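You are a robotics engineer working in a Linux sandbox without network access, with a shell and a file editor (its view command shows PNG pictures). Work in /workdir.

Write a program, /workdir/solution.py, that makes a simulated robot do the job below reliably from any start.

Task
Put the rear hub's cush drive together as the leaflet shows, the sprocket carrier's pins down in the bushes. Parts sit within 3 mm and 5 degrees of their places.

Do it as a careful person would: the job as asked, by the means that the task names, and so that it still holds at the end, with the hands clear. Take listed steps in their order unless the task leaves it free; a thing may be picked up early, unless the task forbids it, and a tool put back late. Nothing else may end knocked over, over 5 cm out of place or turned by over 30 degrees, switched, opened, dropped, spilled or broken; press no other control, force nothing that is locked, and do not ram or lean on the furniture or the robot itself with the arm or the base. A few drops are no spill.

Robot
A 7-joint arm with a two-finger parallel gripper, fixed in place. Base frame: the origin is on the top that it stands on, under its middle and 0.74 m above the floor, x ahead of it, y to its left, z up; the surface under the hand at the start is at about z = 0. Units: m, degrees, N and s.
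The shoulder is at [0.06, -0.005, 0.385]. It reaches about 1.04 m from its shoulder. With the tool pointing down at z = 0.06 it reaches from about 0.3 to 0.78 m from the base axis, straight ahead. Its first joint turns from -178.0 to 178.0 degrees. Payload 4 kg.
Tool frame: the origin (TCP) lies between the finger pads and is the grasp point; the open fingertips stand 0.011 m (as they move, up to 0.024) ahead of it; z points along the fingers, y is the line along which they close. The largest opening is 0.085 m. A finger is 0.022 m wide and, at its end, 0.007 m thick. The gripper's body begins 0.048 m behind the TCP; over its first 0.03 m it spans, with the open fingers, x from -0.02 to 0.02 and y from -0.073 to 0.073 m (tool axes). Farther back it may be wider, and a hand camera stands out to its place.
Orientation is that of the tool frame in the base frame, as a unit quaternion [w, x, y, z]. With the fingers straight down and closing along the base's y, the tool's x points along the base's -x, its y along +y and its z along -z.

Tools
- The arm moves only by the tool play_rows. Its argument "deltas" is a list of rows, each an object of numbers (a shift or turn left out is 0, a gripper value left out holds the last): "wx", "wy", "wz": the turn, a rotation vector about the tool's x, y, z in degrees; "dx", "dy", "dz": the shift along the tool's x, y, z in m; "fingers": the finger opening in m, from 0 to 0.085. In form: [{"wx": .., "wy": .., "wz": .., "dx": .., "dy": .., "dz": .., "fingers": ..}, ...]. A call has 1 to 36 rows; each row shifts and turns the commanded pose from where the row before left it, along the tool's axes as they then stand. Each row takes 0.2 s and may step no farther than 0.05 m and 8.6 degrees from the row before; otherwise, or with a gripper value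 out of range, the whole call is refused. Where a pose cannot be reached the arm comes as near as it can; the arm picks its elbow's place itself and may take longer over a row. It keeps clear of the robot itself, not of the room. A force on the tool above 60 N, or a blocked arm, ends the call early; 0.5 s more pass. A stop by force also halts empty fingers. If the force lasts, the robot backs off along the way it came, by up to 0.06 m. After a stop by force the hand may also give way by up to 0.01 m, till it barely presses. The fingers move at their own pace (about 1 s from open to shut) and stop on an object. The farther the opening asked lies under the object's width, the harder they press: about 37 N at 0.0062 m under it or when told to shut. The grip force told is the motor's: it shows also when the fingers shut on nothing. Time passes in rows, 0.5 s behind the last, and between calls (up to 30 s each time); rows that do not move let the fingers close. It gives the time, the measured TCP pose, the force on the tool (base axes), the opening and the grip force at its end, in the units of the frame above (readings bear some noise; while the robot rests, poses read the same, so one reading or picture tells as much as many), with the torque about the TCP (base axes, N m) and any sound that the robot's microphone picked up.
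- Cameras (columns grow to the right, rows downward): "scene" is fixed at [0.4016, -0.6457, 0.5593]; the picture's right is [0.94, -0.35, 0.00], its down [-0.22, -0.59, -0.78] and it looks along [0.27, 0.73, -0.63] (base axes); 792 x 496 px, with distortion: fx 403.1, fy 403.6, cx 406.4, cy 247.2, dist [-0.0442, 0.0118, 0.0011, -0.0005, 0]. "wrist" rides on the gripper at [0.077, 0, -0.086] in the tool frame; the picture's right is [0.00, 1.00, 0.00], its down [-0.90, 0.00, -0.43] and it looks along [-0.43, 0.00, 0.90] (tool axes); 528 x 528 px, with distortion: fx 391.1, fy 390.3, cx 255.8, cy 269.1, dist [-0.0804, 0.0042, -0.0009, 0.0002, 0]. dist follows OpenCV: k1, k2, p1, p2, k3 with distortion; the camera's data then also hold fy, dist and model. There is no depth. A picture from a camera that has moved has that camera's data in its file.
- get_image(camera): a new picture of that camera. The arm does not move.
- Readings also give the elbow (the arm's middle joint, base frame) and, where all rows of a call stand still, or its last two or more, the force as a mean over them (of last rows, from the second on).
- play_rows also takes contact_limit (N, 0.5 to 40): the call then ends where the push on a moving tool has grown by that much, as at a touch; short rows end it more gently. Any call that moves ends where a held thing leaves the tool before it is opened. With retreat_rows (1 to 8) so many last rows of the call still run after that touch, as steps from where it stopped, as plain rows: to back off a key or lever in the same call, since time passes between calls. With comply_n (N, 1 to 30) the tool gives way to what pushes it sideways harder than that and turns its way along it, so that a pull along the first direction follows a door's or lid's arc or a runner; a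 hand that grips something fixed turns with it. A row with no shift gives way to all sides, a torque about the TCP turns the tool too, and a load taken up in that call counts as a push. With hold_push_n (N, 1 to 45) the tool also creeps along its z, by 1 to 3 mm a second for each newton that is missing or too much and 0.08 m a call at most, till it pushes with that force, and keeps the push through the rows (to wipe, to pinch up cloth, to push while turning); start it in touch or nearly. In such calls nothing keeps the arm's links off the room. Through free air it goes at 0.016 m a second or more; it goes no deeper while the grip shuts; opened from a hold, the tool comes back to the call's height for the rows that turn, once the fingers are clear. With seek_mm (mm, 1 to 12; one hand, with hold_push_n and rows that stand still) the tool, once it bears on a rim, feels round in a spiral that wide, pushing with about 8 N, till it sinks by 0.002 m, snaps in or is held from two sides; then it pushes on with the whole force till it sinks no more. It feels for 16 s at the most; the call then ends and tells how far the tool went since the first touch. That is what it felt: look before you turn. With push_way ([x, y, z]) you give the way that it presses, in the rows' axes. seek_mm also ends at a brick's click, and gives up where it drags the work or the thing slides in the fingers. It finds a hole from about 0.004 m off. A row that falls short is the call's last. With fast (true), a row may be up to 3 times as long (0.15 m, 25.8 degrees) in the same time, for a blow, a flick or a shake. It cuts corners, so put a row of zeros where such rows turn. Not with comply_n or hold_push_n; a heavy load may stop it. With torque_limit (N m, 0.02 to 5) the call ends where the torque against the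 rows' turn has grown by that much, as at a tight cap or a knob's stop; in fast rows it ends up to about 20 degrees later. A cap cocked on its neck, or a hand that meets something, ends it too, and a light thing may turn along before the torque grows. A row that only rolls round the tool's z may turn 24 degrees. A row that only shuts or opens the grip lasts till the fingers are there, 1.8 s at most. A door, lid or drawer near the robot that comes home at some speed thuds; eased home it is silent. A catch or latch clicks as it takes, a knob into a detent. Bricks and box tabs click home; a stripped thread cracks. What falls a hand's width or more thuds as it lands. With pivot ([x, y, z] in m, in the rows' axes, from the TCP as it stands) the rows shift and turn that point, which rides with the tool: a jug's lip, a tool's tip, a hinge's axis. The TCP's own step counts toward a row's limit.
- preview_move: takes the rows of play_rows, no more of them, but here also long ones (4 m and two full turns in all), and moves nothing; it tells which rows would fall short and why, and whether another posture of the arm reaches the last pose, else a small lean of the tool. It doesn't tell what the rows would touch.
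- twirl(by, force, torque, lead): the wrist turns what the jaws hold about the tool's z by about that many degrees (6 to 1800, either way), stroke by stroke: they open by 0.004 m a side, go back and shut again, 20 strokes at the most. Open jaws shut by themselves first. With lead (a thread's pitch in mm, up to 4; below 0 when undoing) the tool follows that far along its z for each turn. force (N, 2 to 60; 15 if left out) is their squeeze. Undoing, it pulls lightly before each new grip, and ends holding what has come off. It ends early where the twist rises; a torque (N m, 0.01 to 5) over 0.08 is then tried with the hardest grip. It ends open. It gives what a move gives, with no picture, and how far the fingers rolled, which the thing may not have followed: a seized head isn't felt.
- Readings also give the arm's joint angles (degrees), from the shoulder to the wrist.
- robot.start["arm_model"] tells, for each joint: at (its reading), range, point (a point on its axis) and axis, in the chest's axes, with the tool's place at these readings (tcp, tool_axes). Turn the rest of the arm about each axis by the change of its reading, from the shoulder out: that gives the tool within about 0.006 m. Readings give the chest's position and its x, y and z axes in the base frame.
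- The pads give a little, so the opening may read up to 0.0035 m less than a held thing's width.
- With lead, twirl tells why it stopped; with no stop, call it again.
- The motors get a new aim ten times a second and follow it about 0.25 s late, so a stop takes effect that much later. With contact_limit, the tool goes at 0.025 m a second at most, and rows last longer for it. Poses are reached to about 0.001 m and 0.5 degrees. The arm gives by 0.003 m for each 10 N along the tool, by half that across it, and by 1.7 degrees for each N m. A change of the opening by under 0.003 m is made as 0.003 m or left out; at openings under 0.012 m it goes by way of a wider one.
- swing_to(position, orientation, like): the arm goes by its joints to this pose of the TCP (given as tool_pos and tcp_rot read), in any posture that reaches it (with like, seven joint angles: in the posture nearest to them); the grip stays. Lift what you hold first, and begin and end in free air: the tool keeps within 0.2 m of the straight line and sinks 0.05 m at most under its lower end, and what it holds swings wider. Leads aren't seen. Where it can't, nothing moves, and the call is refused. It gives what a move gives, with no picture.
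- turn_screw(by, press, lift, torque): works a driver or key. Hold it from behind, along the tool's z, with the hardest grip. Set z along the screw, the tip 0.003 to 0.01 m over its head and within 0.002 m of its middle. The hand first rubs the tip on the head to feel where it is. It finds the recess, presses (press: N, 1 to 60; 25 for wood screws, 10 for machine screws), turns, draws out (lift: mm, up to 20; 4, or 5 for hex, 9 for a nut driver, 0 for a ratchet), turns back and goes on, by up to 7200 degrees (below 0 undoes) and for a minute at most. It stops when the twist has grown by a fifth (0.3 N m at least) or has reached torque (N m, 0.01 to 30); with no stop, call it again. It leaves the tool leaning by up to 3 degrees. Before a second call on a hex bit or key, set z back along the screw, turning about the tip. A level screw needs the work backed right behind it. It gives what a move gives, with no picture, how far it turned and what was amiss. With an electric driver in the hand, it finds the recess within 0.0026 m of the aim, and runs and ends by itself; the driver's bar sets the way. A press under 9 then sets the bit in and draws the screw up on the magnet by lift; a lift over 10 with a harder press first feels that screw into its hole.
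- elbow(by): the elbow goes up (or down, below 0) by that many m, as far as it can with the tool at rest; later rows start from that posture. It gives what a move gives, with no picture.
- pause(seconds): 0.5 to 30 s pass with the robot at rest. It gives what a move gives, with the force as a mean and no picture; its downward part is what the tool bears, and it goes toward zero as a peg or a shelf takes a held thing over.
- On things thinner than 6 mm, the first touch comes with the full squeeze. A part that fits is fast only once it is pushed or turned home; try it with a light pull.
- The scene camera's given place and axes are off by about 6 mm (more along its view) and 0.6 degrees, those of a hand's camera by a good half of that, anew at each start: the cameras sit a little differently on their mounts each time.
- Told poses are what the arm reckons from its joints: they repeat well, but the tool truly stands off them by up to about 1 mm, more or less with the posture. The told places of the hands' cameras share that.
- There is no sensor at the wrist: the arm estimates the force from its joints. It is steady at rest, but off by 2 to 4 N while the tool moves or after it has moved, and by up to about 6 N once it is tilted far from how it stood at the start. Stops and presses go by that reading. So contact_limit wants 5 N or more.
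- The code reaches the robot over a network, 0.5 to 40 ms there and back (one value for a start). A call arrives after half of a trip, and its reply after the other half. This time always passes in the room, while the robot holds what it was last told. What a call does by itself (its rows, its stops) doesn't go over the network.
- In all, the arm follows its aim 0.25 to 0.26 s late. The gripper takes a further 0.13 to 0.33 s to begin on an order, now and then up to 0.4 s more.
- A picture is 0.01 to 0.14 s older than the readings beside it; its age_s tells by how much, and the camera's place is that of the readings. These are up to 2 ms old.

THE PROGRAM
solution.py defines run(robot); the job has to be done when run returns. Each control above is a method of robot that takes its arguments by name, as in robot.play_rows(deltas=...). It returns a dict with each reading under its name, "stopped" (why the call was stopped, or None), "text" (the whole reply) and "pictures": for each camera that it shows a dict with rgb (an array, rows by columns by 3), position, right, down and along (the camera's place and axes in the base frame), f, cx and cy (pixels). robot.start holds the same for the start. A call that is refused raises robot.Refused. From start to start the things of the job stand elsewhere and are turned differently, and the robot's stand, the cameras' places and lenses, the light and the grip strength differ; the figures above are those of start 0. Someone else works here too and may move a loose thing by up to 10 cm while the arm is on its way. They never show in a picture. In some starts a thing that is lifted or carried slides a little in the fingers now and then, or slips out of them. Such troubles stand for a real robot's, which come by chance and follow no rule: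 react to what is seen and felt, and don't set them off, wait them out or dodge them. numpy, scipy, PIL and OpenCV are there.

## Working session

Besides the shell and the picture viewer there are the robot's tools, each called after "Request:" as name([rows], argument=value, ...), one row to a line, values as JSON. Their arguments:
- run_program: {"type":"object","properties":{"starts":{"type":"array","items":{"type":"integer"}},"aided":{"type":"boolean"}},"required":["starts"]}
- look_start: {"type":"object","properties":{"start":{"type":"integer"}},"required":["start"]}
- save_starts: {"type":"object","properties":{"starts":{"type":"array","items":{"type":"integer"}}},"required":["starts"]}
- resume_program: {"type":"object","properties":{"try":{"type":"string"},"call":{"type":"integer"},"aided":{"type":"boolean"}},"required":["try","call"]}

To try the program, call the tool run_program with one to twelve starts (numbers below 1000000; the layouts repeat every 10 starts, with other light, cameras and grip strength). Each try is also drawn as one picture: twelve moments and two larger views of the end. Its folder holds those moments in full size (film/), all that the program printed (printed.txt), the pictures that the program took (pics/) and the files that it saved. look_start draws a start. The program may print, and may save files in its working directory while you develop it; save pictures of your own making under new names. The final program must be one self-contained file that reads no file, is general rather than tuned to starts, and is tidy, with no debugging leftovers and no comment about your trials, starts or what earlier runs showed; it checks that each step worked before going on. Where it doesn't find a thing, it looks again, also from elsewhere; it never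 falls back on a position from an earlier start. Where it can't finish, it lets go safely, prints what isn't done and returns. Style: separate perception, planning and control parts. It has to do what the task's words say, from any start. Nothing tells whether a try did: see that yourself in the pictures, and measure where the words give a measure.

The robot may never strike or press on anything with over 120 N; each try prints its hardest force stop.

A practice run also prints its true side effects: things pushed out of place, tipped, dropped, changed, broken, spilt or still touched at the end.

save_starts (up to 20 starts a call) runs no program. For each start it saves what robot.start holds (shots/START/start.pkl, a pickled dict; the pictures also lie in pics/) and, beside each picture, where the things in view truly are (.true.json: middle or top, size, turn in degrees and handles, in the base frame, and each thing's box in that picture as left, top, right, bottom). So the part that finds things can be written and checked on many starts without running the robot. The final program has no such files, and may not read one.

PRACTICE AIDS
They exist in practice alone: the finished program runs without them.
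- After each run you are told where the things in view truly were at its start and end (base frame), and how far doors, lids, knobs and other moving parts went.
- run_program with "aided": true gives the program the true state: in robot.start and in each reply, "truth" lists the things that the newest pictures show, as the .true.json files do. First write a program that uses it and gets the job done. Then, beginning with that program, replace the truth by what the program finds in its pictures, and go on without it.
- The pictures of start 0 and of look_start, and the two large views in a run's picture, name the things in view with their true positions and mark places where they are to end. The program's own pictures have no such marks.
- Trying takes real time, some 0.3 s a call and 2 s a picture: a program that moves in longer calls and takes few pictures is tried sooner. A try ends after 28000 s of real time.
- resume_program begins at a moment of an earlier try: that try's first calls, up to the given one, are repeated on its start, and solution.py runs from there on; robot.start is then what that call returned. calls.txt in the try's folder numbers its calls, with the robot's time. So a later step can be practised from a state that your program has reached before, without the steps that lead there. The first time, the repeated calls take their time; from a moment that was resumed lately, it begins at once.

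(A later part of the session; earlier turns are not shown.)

```bash
cd /workdir && cat src/c_planning.py
```

```text
# =============================================================================
# Planning
#
# A tool pose is [x, y, z, heading, roll, lean]; arrays may hold many of them.
# The heading is that of the tool's -x and a positive lean points the fingers
# that way. Headings lie within one turn below the arm's azimuth, which keeps
# moves between them away from the last joint's end stop.
# =============================================================================

FINGERS_DOWN = np.diag([-1.0, 1.0, -1.0])
SHOULDER = np.array([0.06, 0.0, 0.385])
UPPER_ARM, FOREARM, WRIST_TO_TCP = 0.4208, 0.3143, 0.3095
TRANSIT_MARGIN = 0.012
TRANSIT_FLOOR = 0.06        # clears a small part that stands where none is known
STANDOFF = 0.06
DETOUR = 2.5                # the cost of first shifting a part to where it is easier to get at
SURVEYED_BORDER = 0.35      # farther from the board, the bench counts as blocked up to the leaflet's height


def tool_axes(poses):
    angles = np.asarray(poses)[..., 3:] * [1, 1, -1]
    return turn("ZXY", angles) @ FINGERS_DOWN


def azimuth(points):
    """Direction from the shoulder, continuous all round the arm's front and sides."""
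    return np.degrees(np.arctan2(points[..., 1] - SHOULDER[1], points[..., 0] - SHOULDER[0]))


def as_poses(positions, axes, near=None):
    angles = Rotation.from_matrix(axes @ FINGERS_DOWN).as_euler("ZXY", degrees=True) * [1, 1, -1]
    middle = azimuth(positions - WRIST_TO_TCP * axes[..., 2]) - 180 if near is None else near
    angles[..., 0] = middle + wrap(angles[..., 0] - middle)
    return np.concatenate([np.broadcast_to(positions, angles.shape), angles], axis=-1)


def shifted(poses, by):
    moved = np.array(poses, float)
    moved[..., :3] += by
    return moved


def backed_off(poses, by):
    return shifted(poses, -by * tool_axes(poses)[..., 2])


def steps_between(way, stride, twist):
    """Poses along the straight legs of a way, no farther apart than a stride and a twist."""
    poses = [np.asarray(way[0], float)[None]]
    for a, b in zip(way, way[1:]):
        count = np.ceil(max(np.linalg.norm(b[:3] - a[:3]) / stride,
                            np.hypot(abs(b[3] - a[3]) + abs(b[5] - a[5]) / 2, np.linalg.norm(b[4:] - a[4:])) / twist))
        poses.append(np.linspace(a, b, int(count) + 1)[1:])
    return np.vstack(poses)


def elbow_and_wrist(poses):
    """Where the arm's middle joints are with the elbow at its highest."""
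    wrist = backed_off(poses, WRIST_TO_TCP)[..., :3]
    span = np.linalg.norm(wrist - SHOULDER, axis=-1, keepdims=True)
    out = (wrist - SHOULDER) / span
    cosine = np.clip((span ** 2 + FOREARM ** 2 - UPPER_ARM ** 2) / (2 * span * FOREARM), -1, 1)
    return wrist - FOREARM * (cosine * out + np.sqrt(1 - cosine ** 2) * np.cross(unit(np.cross(UP, out)), out)), wrist


def strain(poses, slack=0.0):
    """How awkward poses are for the arm with its elbow up; infinite where they are out of reach."""
    axes = tool_axes(poses)
    tool_y, tool_z = axes[..., 1], axes[..., 2]
    elbow, wrist = elbow_and_wrist(poses)
    span = np.linalg.norm(wrist - SHOULDER, axis=-1)
    sideways = unit(np.cross(UP, wrist - SHOULDER))
    forearm = unit(wrist - elbow)
    hinge = np.cross(forearm, tool_z)
    bend = np.degrees(np.arccos(np.clip(np.sum(forearm * tool_z, -1), -1, 1)))
    inward_bend = np.degrees(np.arcsin(np.clip(np.sum(hinge * sideways, -1), -1, 1)))
    hinge = hinge + 0.4 * sideways
    twist = np.degrees(np.arctan2(np.sum(np.cross(tool_y, hinge) * tool_z, -1), np.sum(tool_y * hinge, -1)))
    rough = poses[..., 3] - azimuth(wrist)
    last_joint = np.abs(180 + rough + wrap(twist - rough))
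    cost = (np.maximum(span - 0.69, 0) / 0.03 + np.maximum(0.28 - span, 0) / 0.03 + np.maximum(bend - 95, 0) / 15
            + np.maximum(last_joint - 110, 0) / 30 + np.maximum(15 - inward_bend, 0) / 25)
    within = ((span < 0.728 + 0.004 * slack) & (span > 0.252 - 0.006 * slack) & (bend < 112 + 4 * slack)
              & (last_joint < 155 + 40 * slack) & (inward_bend > -25 - 15 * slack)
              & (np.linalg.norm(poses[..., :2] - SHOULDER[:2], axis=-1) > 0.2 - 0.03 * slack))
    return np.where(within, cost, np.inf)


@lru_cache(maxsize=None)
def hand_points(opening_mm):
    """Points on the hand's skin and the extra room that each needs for its spacing."""
    points, padding = [], []
    for index, box in enumerate(finger_boxes(opening_mm / 1000) + HAND_BOXES):
        spacing, pad = (0.007, 0.0) if index < 4 else (0.01, 0.001) if index < 6 else (0.022, 0.006)
        grid = np.array(list(product(*[np.linspace(a, b, int(np.ceil(abs(b - a) / spacing)) + 1) for a, b in box])))
        skin = np.any([np.isclose(grid[:, i], end) for i in range(3) for end in box[i]], axis=0)
        points.append(grid[skin])
        padding.append(np.full(skin.sum(), pad))
    return np.vstack(points), np.concatenate(padding)


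def hand_at(poses, opening, held=None):
    """The points of the hand, and of what it holds, at each pose, with their padding."""
    points, padding = hand_points(round(opening * 1000))
    if held:
        outline = held.outline_points()
        points, padding = np.vstack([points, outline]), np.append(padding, np.full(len(outline), 0.002))
    return points @ np.swapaxes(tool_axes(poses), 1, 2) + poses[:, None, :3], padding


def room_at(scene, points, without=None, berth=0.0):
    """Distance of points from the nearest obstacle; parts count as wider by the berth."""
    surveyed = scene.board.margin(points) + SURVEYED_BORDER if scene.board else np.full(points.shape[:-1], -1.0)
    gaps = [points[..., 2], corner_distance(surveyed, points[..., 2] - LEAFLET_HEIGHT),
            *[thing.distance(points) for thing in scene.fixtures()]]
    if scene.leaflet:
        gaps += [scene.leaflet.distance(points) - 0.002, LEAFLET_DEPTH - scene.leaflet.local(points)[..., 0]]
    gap = np.min(gaps, axis=0)
    low_down = points[..., 2] < 0.16
    for body in scene.bodies(without):
        gap[low_down] = np.minimum(gap[low_down], body.distance(points[low_down]) - berth)
    return gap


def clearance(scene, poses, opening, held=None, without=None, berth=0.0):
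    """The least room round the hand, and round what it holds, at each pose."""
    poses, room = np.atleast_2d(poses), []
    for some in np.array_split(poses, len(poses) // 100 + 1):
        points, padding = hand_at(some, opening, held)
        room.append((room_at(scene, points, without, berth) - padding).min(axis=1))
    return np.concatenate(room)


def plan_route(scene, start, goal, opening, held=None):
    """The lowest clear way between two poses, as a list of poses, or None."""
    margin = min(TRANSIT_MARGIN, clearance(scene, [start, goal], opening, held).min() - 0.002)
    ends = np.array([start, goal])
    ends[:, 2] += np.maximum(TRANSIT_FLOOR - hand_at(ends, opening, held)[0][..., 2].min(axis=1), 0.0)
    for rise in (None, 0.0, 0.02, 0.04, 0.07, 0.11, 0.16, 0.24):
        a, b = ends.copy()
        if rise is not None:
            a[2] = b[2] = max(a[2], b[2]) + rise
        middle = (a + b) / 2
        middle[:2] = SHOULDER[:2] + 0.48 * unit(middle[:2] - SHOULDER[:2])
        for via in ([], [np.append(b[:3], a[3:])], [np.append(a[:3], b[3:])],
                    [np.append(middle[:3], a[3:]), np.append(middle[:3], b[3:])]):
            way = [start, a, *via, b, goal]
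            poses = steps_between(way, 0.015, 6)
            if np.isfinite(strain(poses[1:], slack=1)).all() and clearance(scene, poses, opening, held).min() >= margin:
                return way
    return None


def effort(poses, start):
    """A small cost for turning the hand away from how it stands."""
    return np.linalg.norm(poses[..., 3:] - start[3:], axis=-1) / 300


def best_first(costs, count=8):
    return [index for index in np.argsort(costs)[:count] if np.isfinite(costs[index])]


def rest_pose(bearing):
    """A pose high over the bench, and the joint angles that reach it with the elbow up and the wrist unturned."""
    position = SHOULDER * [1, 1, 0] + 0.42 * spokes(1, bearing)[0] + 0.36 * UP
    return np.append(position, [bearing - 180, 0.0, 0.0]), [bearing, 18.0, 0.0, 92.0, 0.0, 70.0, 0.0]


@dataclass(eq=False)
class View:
    """A wish for a picture. The slant is the angle between the line of sight and the vertical."""
    target: np.ndarray
    distance: float
    slant: float = 10.0
    heading: float = None


def plan_views(scene, view, start):
    """Poses, best first, from which the hand camera has the view's target above the open fingers."""
    sight = unit(np.array([-0.3, 0.0, 0.95]))
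    axes = tool_axes(np.array([[0, 0, 0, h, 0, lean] for h in range(0, 360, 15) for lean in range(-48, 25, 8)], float))
    cameras = view.target - view.distance * axes @ sight
    poses = as_poses(cameras - axes @ CAMERA_IN_TOOL, axes)
    cost = strain(poses) + np.abs(np.degrees(np.arccos(-(axes @ sight)[:, 2])) - view.slant) / 15
    cost += effort(poses, start) if view.heading is None else np.abs(wrap(poses[:, 3] - view.heading)) / 25
    keep = np.isfinite(cost)
    poses, cameras, cost = poses[keep], cameras[keep], cost[keep]
    if not len(poses):
        return []
    cost[clearance(scene, poses, FULL_OPENING) < 0.02] = np.inf
    if scene.leaflet:
        cost[scene.leaflet.distance(np.linspace(view.target, cameras, 12)).min(axis=0) < 0] = np.inf
    return [poses[index] for index in best_first(cost)]


def plan_search(scene, attempt):
    """Rounds of views: over the board, along its edges, then farther out. Each attempt looks from other places."""
    def grid(xs, ys, distance, slant):
        spots = scene.board.to_world(list(product(xs, ys, [0.0]))) + 0.06 * min(attempt, 1) * spokes(1, 140 * attempt)
        return [View(spot, distance, slant) for spot in spots if np.linalg.norm(spot[:2] - SHOULDER[:2]) > 0.18]

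    yield grid((-0.22, 0.0, 0.22), [0.0], 0.4, 5)
    yield grid((-0.3, -0.1, 0.1, 0.3), (-0.15, 0.15), 0.27, 10)
    yield grid((-0.45, -0.22, 0.0, 0.22, 0.45), (-0.3, 0.3), 0.32, 20) + grid((-0.45, 0.45), (-0.1, 0.1), 0.32, 20)


@dataclass(eq=False)
class Grasp:
    pose: np.ndarray
    width: float        # of the part between the pads
    opening: float      # of the jaws on the way in
    held: Body          # the part in the tool frame, its z towards the end that is to be the top
    cost: float

    def following(self, before, after):
        """The same grasp on a part whose measured pose has changed a little."""
        axis = after.axis * np.sign(after.axis @ before.axis)
        swing = Rotation.align_vectors([axis], [before.axis])[0].as_matrix()
        position = after.pos + swing @ (self.pose[:3] - before.pos)
        return replace(self, pose=as_poses(position, swing @ tool_axes(self.pose), near=self.pose[3]))


def side_grips(part, ends, spins, lean, height, beyond=0.0):
    """Grips across a part that aim at a height on its axis and reach a little beyond it.

    Each is the part's frame, the tool's axes and the fingertips' place in that frame, and the width.
    """
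    for end, spin in product(ends, spins):
        frame = part.rot if part.kind is CARRIER else frame_along(end * part.axis)
        axes = turn("ZY", [spin, -lean]) @ FINGERS_DOWN
        yield frame, axes, height * UP + beyond * axes[:, 2], 2 * part.kind.radius


def end_grips(part):
    """Grips on a lying part's two faces."""
    for end, spin, beyond in product((1, -1), range(0, 360, 15), (0.007, 0.003, -0.002)):
        axes = turn("ZX", [spin, 90])
        yield frame_along(end * part.axis), axes, beyond * axes[:, 2], part.kind.length


def grips_for(part, purpose):
    """Grips to 'fit' a part in its seat, to 'stand' it on end or to 'shift' it as it lies; each with a cost."""
    up = 1 if part.axis[2] >= 0 else -1
    if purpose == "fit":
        for lean in range(-32, 33, 8):
            depth = part.kind.grip_depth - 0.007 * abs(np.sin(np.radians(lean)))
            for grip in side_grips(part, [up], range(0, 360, 15), lean, part.kind.length / 2 - depth):
                yield *grip, abs(lean) / 12
        return
    spins = [side + roll for side in (0, 180) for roll in (-18, -12, -6, 0, 6, 12, 18)]
    leans = (-58, -52, -46, 26, 32, 38, 44) if purpose == "stand" else range(-90, 91, 15)
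    places = {(-0.003, 0.002): 0.0, (-0.004, -0.001): 0.3, (-0.005, -0.004): 0.9, (0.001, 0.002): 0.3}
    for lean, (height, beyond) in product(leans, places):
        cost = places[height, beyond]
        if purpose == "stand":
            lowest = height - beyond * np.cos(np.radians(lean)) - PAD_HALF_WIDTH * abs(np.sin(np.radians(lean)))
            if lowest < 0.003 - part.kind.length / 2:
                continue
            cost += abs(lean - 38) / 20 if lean > 0 else 0.8 + abs(lean + 52) / 15
        for grip in side_grips(part, (1, -1), spins if part.tilt > 45 else range(0, 360, 15), lean, height, beyond):
            yield *grip, cost
    if purpose == "shift" and part.tilt > 45:
        for grip in end_grips(part):
            yield *grip, 0.5


def plan_grasps(scene, part, purpose, start):
    """Clear grasps within reach, best first."""
    frames, local, tips, widths, cost = map(np.array, zip(*grips_for(part, purpose)))
    axes = frames @ local
    tcps = tips - np.array([fingertip_reach(width) for width in widths])[:, None] * local[..., 2]
    downward = np.flatnonzero((axes[:, 2, 2] < -0.4) & (np.abs(axes[:, 2, 1]) < 0.45))
    if not len(downward):
        return []
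    poses = as_poses(part.pos + np.einsum("nij,nj->ni", frames, tcps)[downward], axes[downward])
    cost = (cost[downward] + strain(poses) + 0.3 * strain(backed_off(poses, STANDOFF), slack=1)
            + np.abs(poses[:, 4]) / 10 + effort(poses, start))
    for failed in scene.misgrips:
        cost += 1.5 * (np.linalg.norm(poses[:, :3] - failed[:3], axis=1) < 0.02) * (effort(poses, failed) < 0.1)
    ranked = []
    for i in best_first(cost, 400):
        k = downward[i]
        if len(ranked) >= 8 and cost[i] > sorted(grasp.cost for grasp in ranked)[7]:
            break
        for extra, penalty in ((0.016, 0.0), (0.008, 1.0)):
            opening = widths[k] + extra
            closing = shifted(poses[i], (fingertip_reach(widths[k]) - fingertip_reach(opening)) * axes[k, :, 2])
            way = [closing] + [backed_off(poses[i], by) for by in (0.012, 0.03, STANDOFF)] + [shifted(poses[i], 0.03 * UP)]
            room = clearance(scene, way, opening, without=part).min()
            if room > 0.0012:
                sight_line = np.linspace(part.pos, poses[i, :3] + axes[k] @ CAMERA_IN_TOOL, 25)
                penalty += (max(0.005 - room, 0) / 0.002 + 2 * ramp(room_at(scene, sight_line, without=part).min(), 0.008, 0.0)
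                            + ramp(clearance(scene, way, opening, without=part, berth=0.01).min(), 0.0, -0.008))
                held = Body(part.kind, -tcps[k] @ local[k], local[k].T)
                ranked.append(Grasp(poses[i], widths[k], opening, held, cost[i] + penalty))
                break
    return sorted(ranked, key=lambda grasp: grasp.cost)[:8]


def plan_pick(scene, kind, start, last_resort=False):
    """The part to take on the way to fitting one of a kind, and what for; None if there is none.

    As a last resort come parts that the hand has missed often, and the neighbours of those that it can't get at.
    """
    def misgrips(part):
        return count_near(scene.misgrips, part.pos, 0.04)

    def rank(part):
        away = np.linalg.norm(part.pos[:2] - scene.hub.pos[:2])
        return misgrips(part) // 2, away > HUB_FLANGE, part.tilt > 30, away

    def cost(part, purpose):
        return min((grasp.cost for grasp in plan_grasps(scene, part, purpose, start)), default=np.inf)

    parts = sorted((part for part in scene.loose if part.kind is kind and (last_resort or misgrips(part) < 4)), key=rank)
    if last_resort:
        parts += [other for part in parts for other in scene.loose if other.kind is not kind and other.distance(part.pos) < 0.06]
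    for part in parts:
        if part.kind is kind and not scene.free_seats(kind, without=part) and part.distance(scene.hub.pos) > HUB_FLANGE:
            continue
        purpose = "fit" if part.tilt < 30 else "stand"
        direct, detour = cost(part, purpose), DETOUR * (1 + 2 * count_near(scene.put_aside, part.pos, 0.03))
        if direct > detour and part.kind is not CARRIER and cost(part, "shift") + detour < direct:
            return part, "shift"
        if np.isfinite(direct):
            return part, purpose
    return None


def pose_to_hold(held, target, near=None):
    """The tool pose that brings a held part to a target pose."""
    axes = target.rot @ held.rot.T
    return as_poses(target.pos - axes @ held.pos, axes, near)


def plan_hovers(scene, held, seat, start, width, height):
    """Poses, best first, that hold a part upright with its foot at a height over its seat's mouth."""
    kind = held.kind
    spins = seat.target.yaw + np.arange(0, 360, 72 if kind is CARRIER else 15)
    centre = np.append(seat.target.pos[:2], seat.mouth + height + kind.length / 2)
    poses = np.array([pose_to_hold(held, Body(kind, centre, turn("z", spin))) for spin in spins])
    entered = shifted(poses, -(height + 0.008) * UP)
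    room = clearance(scene, entered, width + 0.01)
    cost = strain(poses) + effort(poses, start) + np.where(room > 0.001, np.maximum(0.004 - room, 0) / 0.002, np.inf)
    return [poses[index] for index in best_first(cost)]


def plan_set_downs(scene, held, rot, start, width):
    """Poses, best first, that rest a held part, turned from rot about the vertical, on a free spot of the board.

    A lying part is best laid across the arm's reach: so it is easiest to stand up.
    """
    grid = np.array(list(product(*[np.arange(0.035 - side / 2, side / 2 - 0.03, 0.02) for side in BOARD_SIZE], [0.0])))
    spots = scene.board.to_world(grid)
    outline = Body(held.kind, np.zeros(3), rot).outline_points()
    spots[:, 2] = BOARD_TOP - outline[:, 2].min()
    girth = np.linalg.norm(outline[:, :2], axis=1).max()
    to_edge = (BOARD_SIZE / 2 - np.abs(grid[:, :2])).min(axis=1)
    room = np.min([to_edge, *[body.distance(spots) for body in scene.bodies()]], axis=0) - girth
    reach = np.linalg.norm(spots[:, :2] - SHOULDER[:2], axis=1)
    cost = (np.where(room > 0.015, np.maximum(0.05 - room, 0) / 0.015, np.inf) + np.maximum(np.abs(reach - 0.52) - 0.1, 0) / 0.03
            + np.linalg.norm(spots[:, :2] - start[:2], axis=1) / 0.3 + count_near(scene.put_aside, spots, 0.03))
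    chosen = best_first(cost, 25)
    if not chosen:
        return []
    placed = [Body(held.kind, spots[index], turn("z", spin) @ rot) for index in chosen for spin in range(0, 360, 20)]
    poses = np.array([pose_to_hold(held, part) for part in placed])
    lengthwise = np.array([part.axis[:2] @ unit(part.pos[:2] - SHOULDER[:2]) for part in placed])
    cost = np.repeat(cost[chosen], 18) + strain(poses) + effort(poses, start) + 4 * lengthwise ** 2
    chosen = best_first(cost, 150)
    if not chosen:
        return []
    poses, cost = poses[chosen], cost[chosen]
    cost += np.maximum(0.12 - room_at(scene, elbow_and_wrist(poses)[1]), 0) / 0.03
    cost[clearance(scene, poses, width + 0.016, berth=0.012) < 0.001] = np.inf
    return [poses[index] for index in best_first(cost)]
```

```bash
cd /workdir && cat src/d_control.py
```

```text
# =============================================================================
# Control
# =============================================================================

class Setback(Exception):
    """A step did not work out; the job looks again and retries."""


class Arm:
    """Moves the tool along ways of poses and keeps track of the commanded pose."""

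    def __init__(self, robot):
        self.robot = robot
        self.reading = robot.start
        position, axes = self.frame
        self.aim = as_poses(position, axes, near=azimuth(position) + self.reading["joint angles"][6] - 180)
        self.mount = np.zeros(6)    # error of the hand camera's told place

    @property
    def frame(self):
        w, x, y, z = self.reading["tcp_rot"]
        return np.array(self.reading["tool_pos"], float), Rotation.from_quat([x, y, z, w]).as_matrix()

    @property
    def pose(self):
        return as_poses(*self.frame, near=self.aim[3])

    @property
    def opening(self):
        return self.reading["width"]

    @property
    def wrist_flipped(self):
        """Whether the wrist has rolled over, which leaves its joints little room."""
        roll, bend = self.reading["joint angles"][4:6]
        return abs(roll) > 90 and bend < -5

    @staticmethod
    def rows(poses):
        axes = tool_axes(poses)
        shifts = np.einsum("nij,ni->nj", axes[:-1], np.diff(poses[:, :3], axis=0))
        turns = Rotation.from_matrix(np.swapaxes(axes[:-1], 1, 2) @ axes[1:]).as_rotvec(degrees=True)
        return [dict(zip(("dx", "dy", "dz", "wx", "wy", "wz"), map(float, row))) for row in np.hstack([shifts, turns])]

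    def play(self, rows, **options):
        try:
            self.reading = self.robot.play_rows(deltas=rows, **options)
        except self.robot.Refused as refusal:
            self.aim = self.pose
            raise Setback(f"a move was refused ({refusal})") from refusal

    def can_follow(self, way):
        poses = steps_between([self.aim, *way], 0.5, 25)
        if len(poses) < 2:
            return True
        try:
            return "fall short" not in self.robot.preview_move(deltas=self.rows(poses[:37]))["text"]
        except self.robot.Refused:
            return False

    def follow(self, way, stride=0.04, opening=None):
        """Move through free air, easing at each corner. Raises a Setback short of the end."""
        poses = [self.aim]
        for pose in way:
            leg = steps_between([poses[-1], pose], stride, 7.5)[1:]
            if len(leg):
                poses += [(poses[-1] + leg[0]) / 2, *leg[:-1], (leg[-1] + (leg[-2] if len(leg) > 1 else leg[-1])) / 2, pose, pose]
        poses = np.array(poses + [poses[-1]])
        for first in range(0, len(poses) - 1, 36):
            part = poses[first:first + 37]
            rows = self.rows(part)
            if opening is not None:
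                rows[0]["fingers"] = float(opening)
            self.play(rows)
            self.aim = part[-1].copy()
            miss = self.pose - self.aim
            if self.reading["stopped"] or np.linalg.norm(miss[:3]) > 0.005 or np.abs(miss[3:]).max() > 2.5:
                self.aim = self.pose
                raise Setback(f"the arm stopped short ({self.reading['stopped'] or 'out of reach'})")
            self.aim += 0.3 * miss

    def feel(self, goal, force=8.0):
        """Move slowly and straight to a pose. Tells whether something stopped the tool first."""
        start = self.aim
        length = np.linalg.norm(goal[:3] - start[:3])
        poses = np.linspace(start, goal, min(int(length / 0.003) + 2, 37))
        self.play(self.rows(poses), contact_limit=force)
        share = (self.frame[0] - start[:3]) @ unit(goal[:3] - start[:3]) / max(length, 1e-6)
        stopped = bool(self.reading["stopped"]) or (1 - share) * length > 0.004
        self.aim = start + np.clip(share, 0, 1) * (goal - start) if stopped else goal.copy()
        return stopped

    def seek(self):
        """Bear down lightly and feel round for a hole, then take the force off again."""
        down = -UP @ tool_axes(self.aim)
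        self.play([{"dx": 0.0}] * 8, hold_push_n=10, push_way=down.tolist(), seek_mm=4)
        for _ in range(6):
            push = self.reading["wrist_force"][2]
            if push < 4:
                break
            self.play([dict(zip(("dx", "dy", "dz"), map(float, -0.0003 * push * down)))])
        self.aim = self.pose

    def swing(self, pose, joint_angles):
        """Go to a pose by the joints, in the posture nearest to some joint angles."""
        x, y, z, w = Rotation.from_matrix(tool_axes(pose)).as_quat()
        with suppress(self.robot.Refused):
            self.reading = self.robot.swing_to(position=pose[:3].tolist(), orientation=[w, x, y, z], like=joint_angles)
            self.aim = as_poses(*self.frame, near=pose[3])

    def set_jaws(self, opening):
        self.play([{"fingers": float(np.clip(opening, 0.0, FULL_OPENING))}])

    def wait(self, seconds):
        self.reading = self.robot.pause(seconds=seconds)

    def raise_elbow(self, allowed_sag):
        """Bring the elbow back up, away from the bench, if it has drifted down."""
        sag = elbow_and_wrist(self.aim)[0][2] - self.reading["elbow"][2]
        if sag > allowed_sag:
            with suppress(self.robot.Refused):
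                self.reading = self.robot.elbow(by=float(sag))

    def look(self):
        data = self.robot.get_image(camera="wrist")["pictures"]["wrist"]
        return Picture(data, self.mount, hand=(*self.frame, self.opening))


class Job:
    """The steps of the assembly, each checked before the next."""

    SETBACKS = 10       # in a row, before giving up
    HOVER = 0.012

    def __init__(self, robot):
        self.arm = Arm(robot)
        self.scene = Scene()
        self.grasp = None
        self.vain_searches = 0

    # --- moving -------------------------------------------------------------

    def travel(self, goals, openings=None, onward=lambda index: []):
        """Go to the first goal that has a clear way, also for the moves onward from it. Tells which."""
        held = self.grasp.held if self.grasp else None
        if goals and not held and self.arm.wrist_flipped:
            self.straighten_arm()
        for allowed_sag in (0.04, 0.005) if goals else ():
            self.arm.raise_elbow(allowed_sag)
            for index, goal in enumerate(goals):
                jaws = openings[index] if openings else None
                way = plan_route(self.scene, self.arm.aim, goal, max(self.arm.opening, jaws or 0.0), held)
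                if way is not None and self.arm.can_follow(way[1:] + onward(index)):
                    self.arm.follow(way[1:], stride=0.025 if held else 0.04, opening=jaws)
                    return index
        raise Setback("there is no clear way to the next pose")

    def rise(self, by):
        """Go straight up, drawing in towards the shoulder where the arm is at its full stretch."""
        goal = shifted(self.arm.aim, by * UP)
        if not np.isfinite(strain(goal, slack=1)):
            goal = backed_off(shifted(self.arm.aim, by / 2 * UP), by / 2)
        if by > 0:
            self.arm.follow([goal], stride=0.012)

    def straighten_arm(self):
        """Go up above everything on the bench and bring the arm back to its usual posture there."""
        pose, joint_angles = rest_pose(float(azimuth(self.arm.aim)))
        for _ in range(6):
            with suppress(Setback):
                self.rise(min(pose[2] - self.arm.aim[2], 0.08))
        if self.arm.aim[2] > LEAFLET_HEIGHT:
            self.arm.swing(pose, joint_angles)

    def pictures(self, views):
        """Pictures from those of the views that can be reached."""
        for view in views:
            goals = plan_views(self.scene, view, self.arm.aim)
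            try:
                self.travel(goals, [FULL_OPENING] * len(goals))
            except Setback:
                continue
            yield self.arm.look()

    # --- finding things -----------------------------------------------------

    def find_bench(self):
        """Find the hub, the board under it and the leaflet from high up. Gives the pictures that show them."""
        self.rise(0.35 - self.arm.aim[2])
        arc = SHOULDER * [1, 1, 0] + 0.42 * spokes(9, azimuth(self.arm.aim))[[0, 1, -1, 2, -2, 3, -3]]
        for first in self.pictures(View(spot, 0.55) for spot in arc):
            guess, pictures, hub, board, leaflet = find_hub(first), [first], None, None, None
            headings = azimuth(guess.pos) + np.array([-100, -260, -180]) if guess else []
            for picture in self.pictures(View(guess.pos, 0.55, 0, heading) for heading in headings):
                pictures.append(picture)
                hub = find_hub(picture) or hub
                if hub and len(pictures) > 2:
                    board = find_board(pictures, hub)
                    leaflet = board and find_leaflet(pictures, board)
                if leaflet:
                    break
            if board:
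                self.scene.hub, self.scene.board, self.scene.leaflet = hub, board, leaflet
                return pictures
        raise Setback("the hub and its board were not found")

    def calibrate_camera(self):
        """Look at the hub from all round to learn how the hand camera truly sits. Gives the pictures."""
        pictures, centre = [], self.scene.hub.pos
        wishes = ((-290, 0.24), (-215, 0.2), (-140, 0.24), (-65, 0.2), (-180, 0.3), (-100, 0.3), (-260, 0.3))
        for picture in self.pictures(View(centre, distance, 17, azimuth(centre) + heading) for heading, distance in wishes):
            pictures.append(picture)
            hub = calibrate(pictures, self.scene.hub) if len(pictures) >= 4 else None
            if hub:
                self.scene.hub = hub
                return pictures
        raise Setback("the hand camera could not be calibrated on the hub")

    def survey(self):
        """Learn where everything stands."""
        scene = self.scene
        pictures = self.find_bench() + self.calibrate_camera()
        scene.board = find_board(pictures, scene.hub) or scene.board
        scene.leaflet = find_leaflet(pictures, scene.board) or scene.leaflet
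        update_seats(pictures, scene, range(len(scene.seats)), needed=2)
        for picture in pictures:
            self.observe(picture)
        self.search(lambda: not scene.missing())

    def observe(self, picture):
        update_parts(picture, self.scene)

    def look_at(self, view):
        for picture in self.pictures([view]):
            self.observe(picture)

    def inspect(self, body):
        """Look at the hub or the carrier from three sides for what has fallen into a seat or lies on top."""
        scene, centre = self.scene, body.pos + 0.025 * UP
        headings = sorted(azimuth(centre) + np.array([-285, -180, -75]), reverse=self.arm.aim[3] > azimuth(centre) - 180)
        pictures = list(self.pictures(View(centre, 0.21, 20, heading) for heading in headings))
        for picture in pictures:
            register(picture, body, scene.fitted())
        update_seats(pictures, scene, range(len(scene.seats)), needed=2)
        for picture in pictures:
            self.observe(picture)
        if len(pictures) > 1:
            update_fallen_parts(pictures, scene, body)

    def search(self, find):
        """Look over the bench, the nearest views of each round first, until find() gives something."""
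        found = find()
        for views in plan_search(self.scene, self.vain_searches):
            while views and not found:
                views.sort(key=lambda view: np.linalg.norm(view.target[:2] - self.arm.aim[:2]))
                self.look_at(views.pop(0))
                found = find()
        self.vain_searches += not found
        return found

    def confirm(self, indices):
        """Look at the hub, from other sides if need be, until these seats are seen to hold their parts."""
        self.scene.filled -= indices
        top = self.scene.seats[max(indices)].target
        views = [View(np.append(self.scene.hub.pos[:2], top.pos[2]), 0.2, 20, self.arm.aim[3] + swing) for swing in (0, 90, -90)]
        for picture in chain([self.arm.look()], self.pictures(views)):
            update_seats([picture], self.scene, indices, needed=1)
            if indices <= self.scene.filled:
                return
        raise Setback(f"the {self.scene.wanted()[0].name} is not down in its seat")

    # --- handling -----------------------------------------------------------

    def approach(self, part, purpose):
        """Bring the hand close to a part, looking at it again from there. Gives the part and its grasp."""
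        for _ in range(3):
            grasps = plan_grasps(self.scene, part, purpose, self.arm.aim)
            grasp = grasps[self.travel([backed_off(g.pose, STANDOFF) for g in grasps], [g.opening for g in grasps],
                                       lambda i: [grasps[i].pose, shifted(grasps[i].pose, 0.03 * UP)])]
            self.observe(self.arm.look())
            planned, part = part, self.scene.recognise(part)
            if part is None:
                raise Setback(f"the {planned.kind.name} is not as it was seen")
            grasp = grasp.following(planned, part)
            room = clearance(self.scene, steps_between([self.arm.aim, grasp.pose], 0.01, 5), grasp.opening, without=part)
            if np.linalg.norm(part.pos - planned.pos) < 0.008 and room.min() > 0.001:
                return part, grasp
        self.scene.misgrips.append(grasp.pose)
        raise Setback(f"there is no clear grasp on the {part.kind.name}")

    def close_on(self, part, grasp):
        """Put the fingers round a part, check in a picture that it is between them, and shut them on it."""
        self.arm.follow([backed_off(grasp.pose, 0.04)], stride=0.012)
        if self.arm.feel(grasp.pose) and np.linalg.norm(self.arm.aim[:3] - grasp.pose[:3]) > 0.003:
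            raise Setback(f"the hand met something on its way to the {part.kind.name}")
        picture, blockers = self.arm.look(), self.scene.solids(without=part)
        seen = measure_at_rest(part, picture, blockers)
        if seen is None and share_in_view(part, picture, blockers) > 0.5:
            raise Setback(f"the {part.kind.name} is not between the fingers")
        pose = grasp.following(part, seen or part).pose
        if np.linalg.norm(pose[:2] - self.arm.pose[:2]) > 0.0015:
            self.arm.feel(pose)
        self.arm.set_jaws(0.0)
        if not -0.004 < self.arm.opening - grasp.width < 0.003:
            self.arm.set_jaws(grasp.opening)
            raise Setback(f"the jaws did not shut on the {part.kind.name}")

    def pick(self, part, purpose):
        part, grasp = self.approach(part, purpose)
        try:
            self.close_on(part, grasp)
        except Setback:
            self.scene.misgrips.append(grasp.pose)
            self.arm.follow([backed_off(self.arm.aim, 0.03)], stride=0.012)
            raise
        self.scene.loose.remove(part)
        self.grasp = grasp
        self.rise(0.05)

    @property
    def holding(self):
        return self.grasp is not None and self.arm.opening > self.grasp.width - 0.004

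    @property
    def held_part(self):
        """The held part in the base frame."""
        if not self.holding:
            raise Setback(f"the {self.grasp.held.kind.name} slipped out of the fingers")
        return self.grasp.held.out_of(*self.arm.frame)

    def check_hold(self):
        """Measure how the part sits in the hand now. Gives the picture."""
        picture = self.arm.look()
        self.grasp.held = measure_in_hand(self.held_part, picture) or self.grasp.held
        return picture

    def let_go(self):
        self.arm.set_jaws(self.grasp.width + 0.01)
        self.grasp = None
        self.rise(0.06)

    def set_down(self, upright):
        """Rest the held part on a free spot of the board, on end or lying as it is."""
        held, width = self.grasp.held, self.grasp.width
        poses = plan_set_downs(self.scene, held, np.eye(3), self.arm.aim, width) if upright else []
        poses = poses or plan_set_downs(self.scene, held, self.held_part.rot, self.arm.aim, width)
        pose = poses[self.travel([shifted(pose, 0.025 * UP) for pose in poses], onward=lambda i: [poses[i]])]
        target = held.out_of(pose[:3], tool_axes(pose))
        self.check_hold()
        pose = pose_to_hold(self.grasp.held, target, near=pose[3])
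        self.arm.follow([shifted(pose, 0.012 * UP)], stride=0.012)
        self.arm.feel(shifted(pose, -0.004 * UP), force=6)
        self.scene.loose.append(replace(target, pos=np.append(self.held_part.pos[:2], target.pos[2])))
        if target.tilt > 30:
            self.scene.put_aside.append(target.pos)
        self.let_go()

    def free_hand(self):
        """Put down what is held, on a free spot or else straight below, and lift the open hand."""
        if self.holding:
            with suppress(Setback):
                self.set_down(upright=True)
        for _ in range(4):
            if not self.holding or self.arm.feel(shifted(self.arm.aim, -0.1 * UP), force=6):
                break
        if self.grasp:
            self.let_go()

    def line_up(self, index):
        """Bring the held part just over its seat, measuring both in the same picture."""
        scene, kind = self.scene, self.grasp.held.kind
        for _ in range(4):
            picture = self.check_hold()
            part, level = self.held_part, leeway(0.005, 1e-5, 0.01, 5)
            if kind in (TUBE, BUSH):
                scene.hub = measure_at_rest(scene.hub, picture, [part, *scene.fitted()], level) or scene.hub
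            seat = scene.seats[index]
            centre = seat.target.pos[:2]
            if kind is SPACER:
                carrier = scene.seats[index - 1].target
                centre = (measure_at_rest(carrier, picture, [part], level) or carrier).pos[:2]
            spin = part.yaw + (wrap(seat.target.yaw - part.yaw, 72) if kind is CARRIER else 0.0)
            target = Body(kind, np.append(centre, seat.mouth + 0.005 + kind.length / 2), turn("z", spin))
            pose = pose_to_hold(self.grasp.held, target, near=self.arm.aim[3])
            if np.linalg.norm(part.pos[:2] - centre) < 0.003 and part.tilt < 3:
                return self.arm.follow([pose], stride=0.006)
            self.arm.follow([shifted(pose, (self.HOVER - 0.005) * UP)], stride=0.006)
        raise Setback(f"the {kind.name} could not be lined up with its seat")

    def insert(self, index):
        """Lower the held part into its seat as far as the fingers allow, and let go of it."""
        kind, seat = self.grasp.held.kind, self.scene.seats[index]
        hovers = plan_hovers(self.scene, self.grasp.held, seat, self.arm.aim, self.grasp.width, self.HOVER)
        self.travel(hovers, onward=lambda i: [shifted(hovers[i], -0.03 * UP)])
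        full = seat.mouth - (seat.target.pos[2] - kind.length / 2)
        enough = full - 0.004 if kind is CARRIER else 0.005

        def depth():
            return seat.mouth - (self.held_part.pos[2] - kind.length / 2)

        def lower():
            way = np.linspace(self.arm.aim, shifted(self.arm.aim, (depth() - full - 0.003) * UP), 40)
            free = np.cumprod(clearance(self.scene, way, self.grasp.width + 0.007) > 0.0015).sum()
            self.arm.feel(way[max(free, 1) - 1])

        for _ in range(4):
            self.line_up(index)
            lower()
            if depth() < enough:
                self.arm.seek()
            if depth() >= enough:
                return self.let_go()
            self.arm.follow([shifted(self.arm.aim, (depth() + self.HOVER) * UP)], stride=0.006)
        raise Setback(f"the {kind.name} did not go into its seat")

    # --- the job ------------------------------------------------------------

    def advance(self):
        """Fill the first empty seat, or get a part ready for that."""
        scene, kind = self.scene, self.scene.wanted()[0]
        choice = self.search(lambda: kind not in scene.wanted() or plan_pick(scene, kind, self.arm.aim))
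        if kind not in scene.wanted():
            return
        choice = choice or plan_pick(scene, kind, self.arm.aim, last_resort=True)
        if not choice:
            raise Setback(f"no {kind.name} was found that can be grasped")
        part, purpose = choice
        self.pick(part, purpose)
        free = scene.free_seats(kind)
        if purpose != "fit" or part.kind is not kind or not free:
            return self.set_down(upright=purpose != "shift")
        self.insert(free[0])
        self.confirm(scene.exposed(scene.filled | {free[0]}))

    def recover(self):
        """Get the hand free and clear, and see where things are now."""
        spot = np.append(self.arm.pose[:2], 0.03)
        self.free_hand()
        self.rise(0.1 - self.arm.aim[2])
        self.look_at(View(spot, 0.24))
        for body in sorted(self.scene.platforms(), key=lambda body: np.linalg.norm(body.pos - spot)):
            if self.scene.missing() or np.linalg.norm(body.pos[:2] - spot[:2]) < 0.1 and body not in self.scene.loose:
                self.inspect(body)
        self.search(lambda: not self.scene.missing())

    def assemble(self):
        """Work on until all seats are filled, recovering from setbacks as long as the job gets on."""
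        step, most_filled, setbacks, steps = self.survey, 0, 0, 0
        while step != self.advance or self.scene.wanted():
            try:
                step()
                step = self.advance
            except Setback as setback:
                print(f"Looking again: {setback}.")
                setbacks += 1
                step = step if step == self.survey else self.recover
            steps += 1
            if len(self.scene.filled) > most_filled:
                most_filled, setbacks, steps = len(self.scene.filled), 0, 0
            if setbacks >= self.SETBACKS or steps >= 3 * self.SETBACKS:
                return

    def withdraw(self):
        with suppress(Setback):
            self.free_hand()
            self.rise(0.25 - self.arm.aim[2])


def run(robot):
    job = Job(robot)
    try:
        job.assemble()
    finally:
        job.withdraw()
    if job.scene.hub is None:
        print("Not done: the hub was not found, so nothing is fitted.")
    elif job.scene.wanted():
        print(f"Not done. Still to fit: {', '.join(kind.name for kind in job.scene.wanted())}.")
    else:
        print("The cush drive is together.")
```

```bash
cd /workdir && cat dev/dbg.py && for d in runs/016_*; do echo "$d seeks: $(grep -c -i seek $d/calls.txt) calls: $(wc -l < $d/calls.txt) last: $(tail -1 $d/calls.txt | cut -c1-60)"; grep -i "looking again" $d/printed.txt; done; ls runs/016_start529
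```

```text
# ---------------- debug wrapper (development only) ----------------
import pickle, time, traceback
LOG=[]; STATE={}; TRACE=[]; _print=print
def print(*a):
    s=' '.join(map(str,a)); TRACE.append(s)
    if s[:1] not in '[ ': _print(f"[c{STATE['calls']}]",s[:110])
KINDS={k.name:k for k in (TUBE,BUSH,SPACER,CARRIER,HUB)}
def body_of(t):
    k=KINDS[t['name']]; c=np.array(t['centre'],float)
    if k in (HUB,CARRIER): return Body(k,c,turn('z',t['yaw']+90))
    if 45<t['tilt']<135: return Body(k,c,frame_along(turn('z',t['yaw'])@[0,1.,0]))
    return Body(k,c,np.eye(3))
def fmt(v):
    if isinstance(v,Body): return f"{v.kind.name.split()[-1]}{np.round(v.pos*1e3,1).tolist()}t{v.tilt:.1f}"
    if isinstance(v,np.ndarray): return str(np.round(v,3).tolist())
    if callable(v): return ''
    return str(v)
def traced(cls,name):
    f=getattr(cls,name)
    def g(self,*a,**k):
        STATE['tag']=name; STATE.setdefault('stack',[]).append(name)
        print(f"[{self.arm.reading['t']:.0f}s c{STATE['calls']}]{' '*len(STATE['stack'])}{name}",*[fmt(v) for v in a])
        try: return f(self,*a,**k)
        finally: STATE['stack'].pop()
    setattr(cls,name,g)
for n in ('find_bench','calibrate_camera','pick','set_down','insert','confirm','recover','withdraw','inspect','straighten_arm'): traced(Job,n)
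_observe=Job.observe
def observe(self,picture,*a):
    _observe(self,picture,*a)
    msg=''
    if STATE['truth']:
        T=[body_of(t) for t in STATE['truth'] if t['name'] in KINDS]
        same=lambda c,b:c.kind is b.kind and np.linalg.norm(c.pos-b.pos)<.007 and abs(c.axis@b.axis)>.9
        msg='FALSE '+str([fmt(c) for c in self.scene.loose if not any(same(c,b) for b in T)])
    print('      observe',len(self.scene.loose),sorted(self.scene.filled),[k.name[:5] for k in self.scene.missing()],msg if len(msg)>9 else '')
Job.observe=observe
_ufp=update_fallen_parts
def update_fallen_parts(pictures,scene,under):
    t0=time.process_time(); _ufp(pictures,scene,under)
    print('      fallen',len(pictures),[fmt(p)+f'm{p.mark:.2f}' for p in scene.loose if not rests_flat(p)],sorted(scene.filled),round(time.process_time()-t0,1))
class Spy:
    def __init__(s,robot): s.r=robot; s.start=robot.start; s.Refused=robot.Refused; s.last=robot.start; STATE['calls']=0; STATE['truth']=robot.start.get('truth'); STATE['stack']=[]
    def __getattr__(s,name):
        def f(**k):
            o=getattr(s.r,name)(**k); STATE['calls']+=1
            if name=='get_image':
                STATE['truth']=o.get('truth'); job=STATE['job']; p=dict(o['pictures'][k['camera']])
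                p['rgb']=cv2.imencode('.png',p['rgb'])[1]
                B=lambda b:(b.kind.name,b.pos.copy(),b.rot.copy())
                LOG.append(dict(call=STATE['calls'],tag='/'.join(STATE['stack']),pic=p,pos=s.last['tool_pos'],quat=s.last['tcp_rot'],width=s.last['width'],t=s.last['t'],truth=o.get('truth'),
                    mount=job.arm.mount.copy(),held=B(job.grasp.held) if job.grasp else None,filled=set(job.scene.filled),loose=[B(b) for b in job.scene.loose],
                    hub=job.scene.hub and B(job.scene.hub),board=job.scene.board and (job.scene.board.xy,job.scene.board.yaw),leaflet=job.scene.leaflet and (job.scene.leaflet.xy,job.scene.leaflet.yaw)))
            elif name=='preview_move':
                if 'fall short' in o['text']: print('      preview:',o['text'][:130])
            else:
                s.last=o
                if o['stopped'] or 'contact_limit' in k or 'hold_push_n' in k or name in ('elbow','swing_to'):
                    print('      ',name,'tcp',o['tool_pos'],'F',o['wrist_force'],'w',o['width'],'E',o['elbow'][2],'J',np.round(o['joint angles']).astype(int).tolist(),(o['stopped'] or '')[:60 if 'contact_limit' in k else 200])
                if any(w in o['text'] for w in ('thud','click','sound','heard')): print('      SOUND',o['text'][-150:])
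            return o
        return f
_Job_init=Job.__init__
def _init(self,robot): _Job_init(self,robot); STATE['job']=self
Job.__init__=_init
_run=run
def run(robot):
    t0=time.time()
    try: _run(Spy(robot))
    except Exception: _print(traceback.format_exc())
    pickle.dump(LOG,open('log.pkl','wb')); open('trace.txt','w').write('\n'.join(TRACE)+'\n')
    print('real',round(time.time()-t0),'cpu',round(time.process_time()),'pictures',len(LOG))
runs/016_start520 seeks: 0 calls: 209 last: 209 373.1 s play_rows
[c96] Looking again: the arm stopped short (stopped in row 18: the held thing left the tool; the commanded pose is n
runs/016_start521 seeks: 0 calls: 192 last: 192 330.2 s play_rows
runs/016_start522 seeks: 0 calls: 230 last: 230 409.1 s play_rows
[c208] Looking again: the arm stopped short (stopped in row 4: the held thing left the tool; the commanded pose is no
runs/016_start523 seeks: 0 calls: 241 last: 241 435.9 s play_rows
runs/016_start524 seeks: 0 calls: 202 last: 202 357.1 s play_rows
[c109] Looking again: the arm stopped short (stopped in row 10: the held thing left the tool; the commanded pose is n
runs/016_start525 seeks: 0 calls: 194 last: 194 348.6 s play_rows
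runs/016_start526 seeks: 0 calls: 183 last: 183 324.2 s play_rows
runs/016_start527 seeks: 0 calls: 185 last: 185 322.0 s play_rows
runs/016_start528 seeks: 0 calls: 242 last: 242 441.6 s play_rows
[c35] Looking again: the brass distance tube is not as it was seen.
[c136] Looking again: the cush bush is not between the fingers.
runs/016_start529 seeks: 0 calls: 261 last: 261 455.6 s play_rows
[c56] Looking again: the arm stopped short (stopped in row 5: the held thing left the tool; the commanded pose is no
[c100] Looking again: the cush bush is not between the fingers.
[c151] Looking again: the cush bush is not down in its seat.
calls.txt
film
film.png
log.pkl
pics
printed.txt
solution.py
trace.txt
```

```bash
cd /workdir && grep -n "c1[3-6][0-9]" runs/016_start529/trace.txt | cut -c1-220 | head -80
```

```text
54:[222s c131] insert 4
57:[242s c141] confirm {0, 1, 2, 3, 4}
59:[255s c151] recover
61:[258s c154]  inspect hub[254.9, 478.4, 28.0]t0.0
66:[269s c163] pick bush[217.7, 451.4, 49.6]t7.7 fit
```

```bash
cd /workdir && sed -n 40,85p runs/016_start529/trace.txt | cut -c1-240; cat dev/sheet.py; sed -n 128,165p runs/016_start529/calls.txt; grep -c "play_rows" runs/016_start529/trace.txt
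```

```text
      observe 5 [0, 1, 2] [] 
       play_rows tcp [0.1511, 0.7181, 0.0519] F [0.0, -0.9, 0.2] w 0.0457 E 0.5029 J [79, 74, -9, 44, 9, 54, 4] 
Looking again: the cush bush is not between the fingers.
[180s c100] recover
      observe 5 [0, 1, 2] [] 
[183s c104] pick bush[218.1, 650.8, 27.0]t0.0 fit
      observe 5 [0, 1, 2] [] 
       play_rows tcp [0.2179, 0.6508, 0.0509] F [0.8, -1.0, 0.8] w 0.0464 E 0.517 J [73, 72, -9, 49, 10, 60, 9] 
[197s c112] insert 3
       play_rows tcp [0.2166, 0.5054, 0.0674] F [-0.1, 1.0, -0.3] w 0.0295 E 0.6251 J [68, 55, -9, 88, 12, 38, 8] 
[208s c119] confirm {0, 1, 2, 3}
[210s c123] pick bush[318.7, 763.4, 27.0]t0.0 fit
      observe 4 [0, 1, 2, 3] [] 
       play_rows tcp [0.3186, 0.7541, 0.052] F [0.8, -0.4, 0.1] w 0.0464 E 0.4832 J [62, 77, -17, 44, 10, 39, 20] 
[222s c131] insert 4
       play_rows tcp [0.2081, 0.4537, 0.0825] F [1.9, -0.2, 0.1] w 0.0299 E 0.63 J [103, 54, 30, 102, -8, 30, -76] stopped in row 5: the force on the tool changed by as much a
       play_rows tcp [0.2098, 0.4546, 0.0756] F [1.1, -0.7, 0.0] w 0.0299 E 0.6231 J [104, 55, 30, 102, -8, 30, -77] stopped in row 8: it sank and bears again, or is held from two sides; the commanded pose is now the measured one
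[242s c141] confirm {0, 1, 2, 3, 4}
Looking again: the cush bush is not down in its seat.
[255s c151] recover
      observe 3 [0, 1, 2, 3] ['cush '] 
[258s c154]  inspect hub[254.9, 478.4, 28.0]t0.0
      observe 3 [0, 1, 2, 3] ['cush '] 
      observe 3 [0, 1, 2, 3] ['cush '] 
      observe 3 [0, 1, 2, 3] ['cush '] 
      fallen 3 ['bush[217.7, 451.4, 49.6]t7.7m0.71'] [0, 1, 2, 3] 13.0
[269s c163] pick bush[217.7, 451.4, 49.6]t7.7 fit
      observe 4 [0, 1, 2, 3] [] 
       play_rows tcp [0.22, 0.4528, 0.0743] F [1.1, 0.5, 0.8] w 0.0464 E 0.6359 J [70, 53, 4, 92, -13, 44, -31] 
[304s c171] insert 4
       play_rows tcp [0.2167, 0.4518, 0.0699] F [1.3, 0.1, -0.3] w 0.0295 E 0.648 J [73, 51, 5, 98, -10, 34, -32] 
[314s c178] confirm {0, 1, 2, 3, 4}
[314s c179] pick bush[243.7, 805.4, 15.0]t90.0 stand
      observe 3 [0, 1, 2, 3, 4] [] 
       play_rows tcp [0.2432, 0.7913, 0.028] F [1.2, -0.6, 0.1] w 0.0457 E 0.486 J [72, 76, -2, 72, 26, -21, -14] 
[329s c187] set_down
       play_rows tcp [0.2069, 0.624, 0.0435] F [0.7, -1.2, 0.5] w 0.0295 E 0.487 J [79, 76, -32, 62, 74, 72, 46] stopped in row 6: the force on the tool changed by as much a
[344s c194] pick bush[219.4, 623.0, 27.0]t0.0 fit
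      observe 3 [0, 1, 2, 3, 4] [] 
       play_rows tcp [0.2188, 0.6219, 0.0505] F [-0.1, 0.5, 0.8] w 0.0461 E 0.484 J [58, 77, -50, 58, 55, 66, 77] 
[357s c202] insert 5
       elbow tcp [0.2191, 0.6223, 0.1013] F [0.8, 0.0, -1.1] w 0.0295 E 0.572 J [71, 64, -11, 58, 12, 59, 98] 
       play_rows tcp [0.2686, 0.4356, 0.0688] F [-0.2, -0.1, -0.6] w 0.0295 E 0.6489 J [60, 51, -7, 99, 12, 30, 90] 
[371s c210] confirm {0, 1, 2, 3, 4, 5}
[371s c211] pick carrier[289.6, 277.5, 37.2]t0.3 fit
      observe 2 [0, 1, 2, 3, 4, 5] [] 
import pickle,sys,cv2,numpy as np
L=pickle.load(open(sys.argv[1]+'/log.pkl','rb')); idx=eval(sys.argv[2]); S=int(sys.argv[3]) if len(sys.argv)>3 else 400; C=1600//S
ims=[]
for i in idx:
    l=L[i]; im=cv2.resize(cv2.imdecode(l['pic']['rgb'],1)[...,::-1],(S,S),interpolation=cv2.INTER_AREA).copy()
    cv2.putText(im,f"{i} {l['tag']}",(4,14),0,.45,(0,255,0),1); ims.append(im)
while len(ims)%C: ims.append(ims[0]*0)
cv2.imwrite('pics/sheet.png',np.vstack([np.hstack(ims[i:i+C]) for i in range(0,len(ims),C)]))
128 218.6 s play_rows
129 218.6 s get_image
130 220.1 s play_rows
131 222.4 s play_rows
132 222.5 s preview_move
133 228.7 s play_rows
134 228.7 s get_image
135 230.3 s play_rows
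136 230.3 s get_image
137 232.1 s play_rows
138 233.6 s play_rows
139 238.9 s play_rows
140 240.1 s play_rows
141 242.3 s play_rows
142 242.3 s get_image
143 242.5 s preview_move
144 244.6 s play_rows
145 244.6 s get_image
146 244.7 s preview_move
147 248.6 s play_rows
148 248.6 s get_image
149 248.7 s preview_move
150 254.6 s play_rows
151 254.6 s get_image
152 254.7 s preview_move
153 257.6 s play_rows
154 257.6 s get_image
155 258.8 s preview_move
156 260.5 s play_rows
157 260.5 s get_image
158 260.6 s preview_move
159 264.7 s play_rows
160 264.7 s get_image
161 264.8 s preview_move
162 268.7 s play_rows
163 268.7 s get_image
164 288.6 s preview_move
165 293.9 s play_rows
27
```

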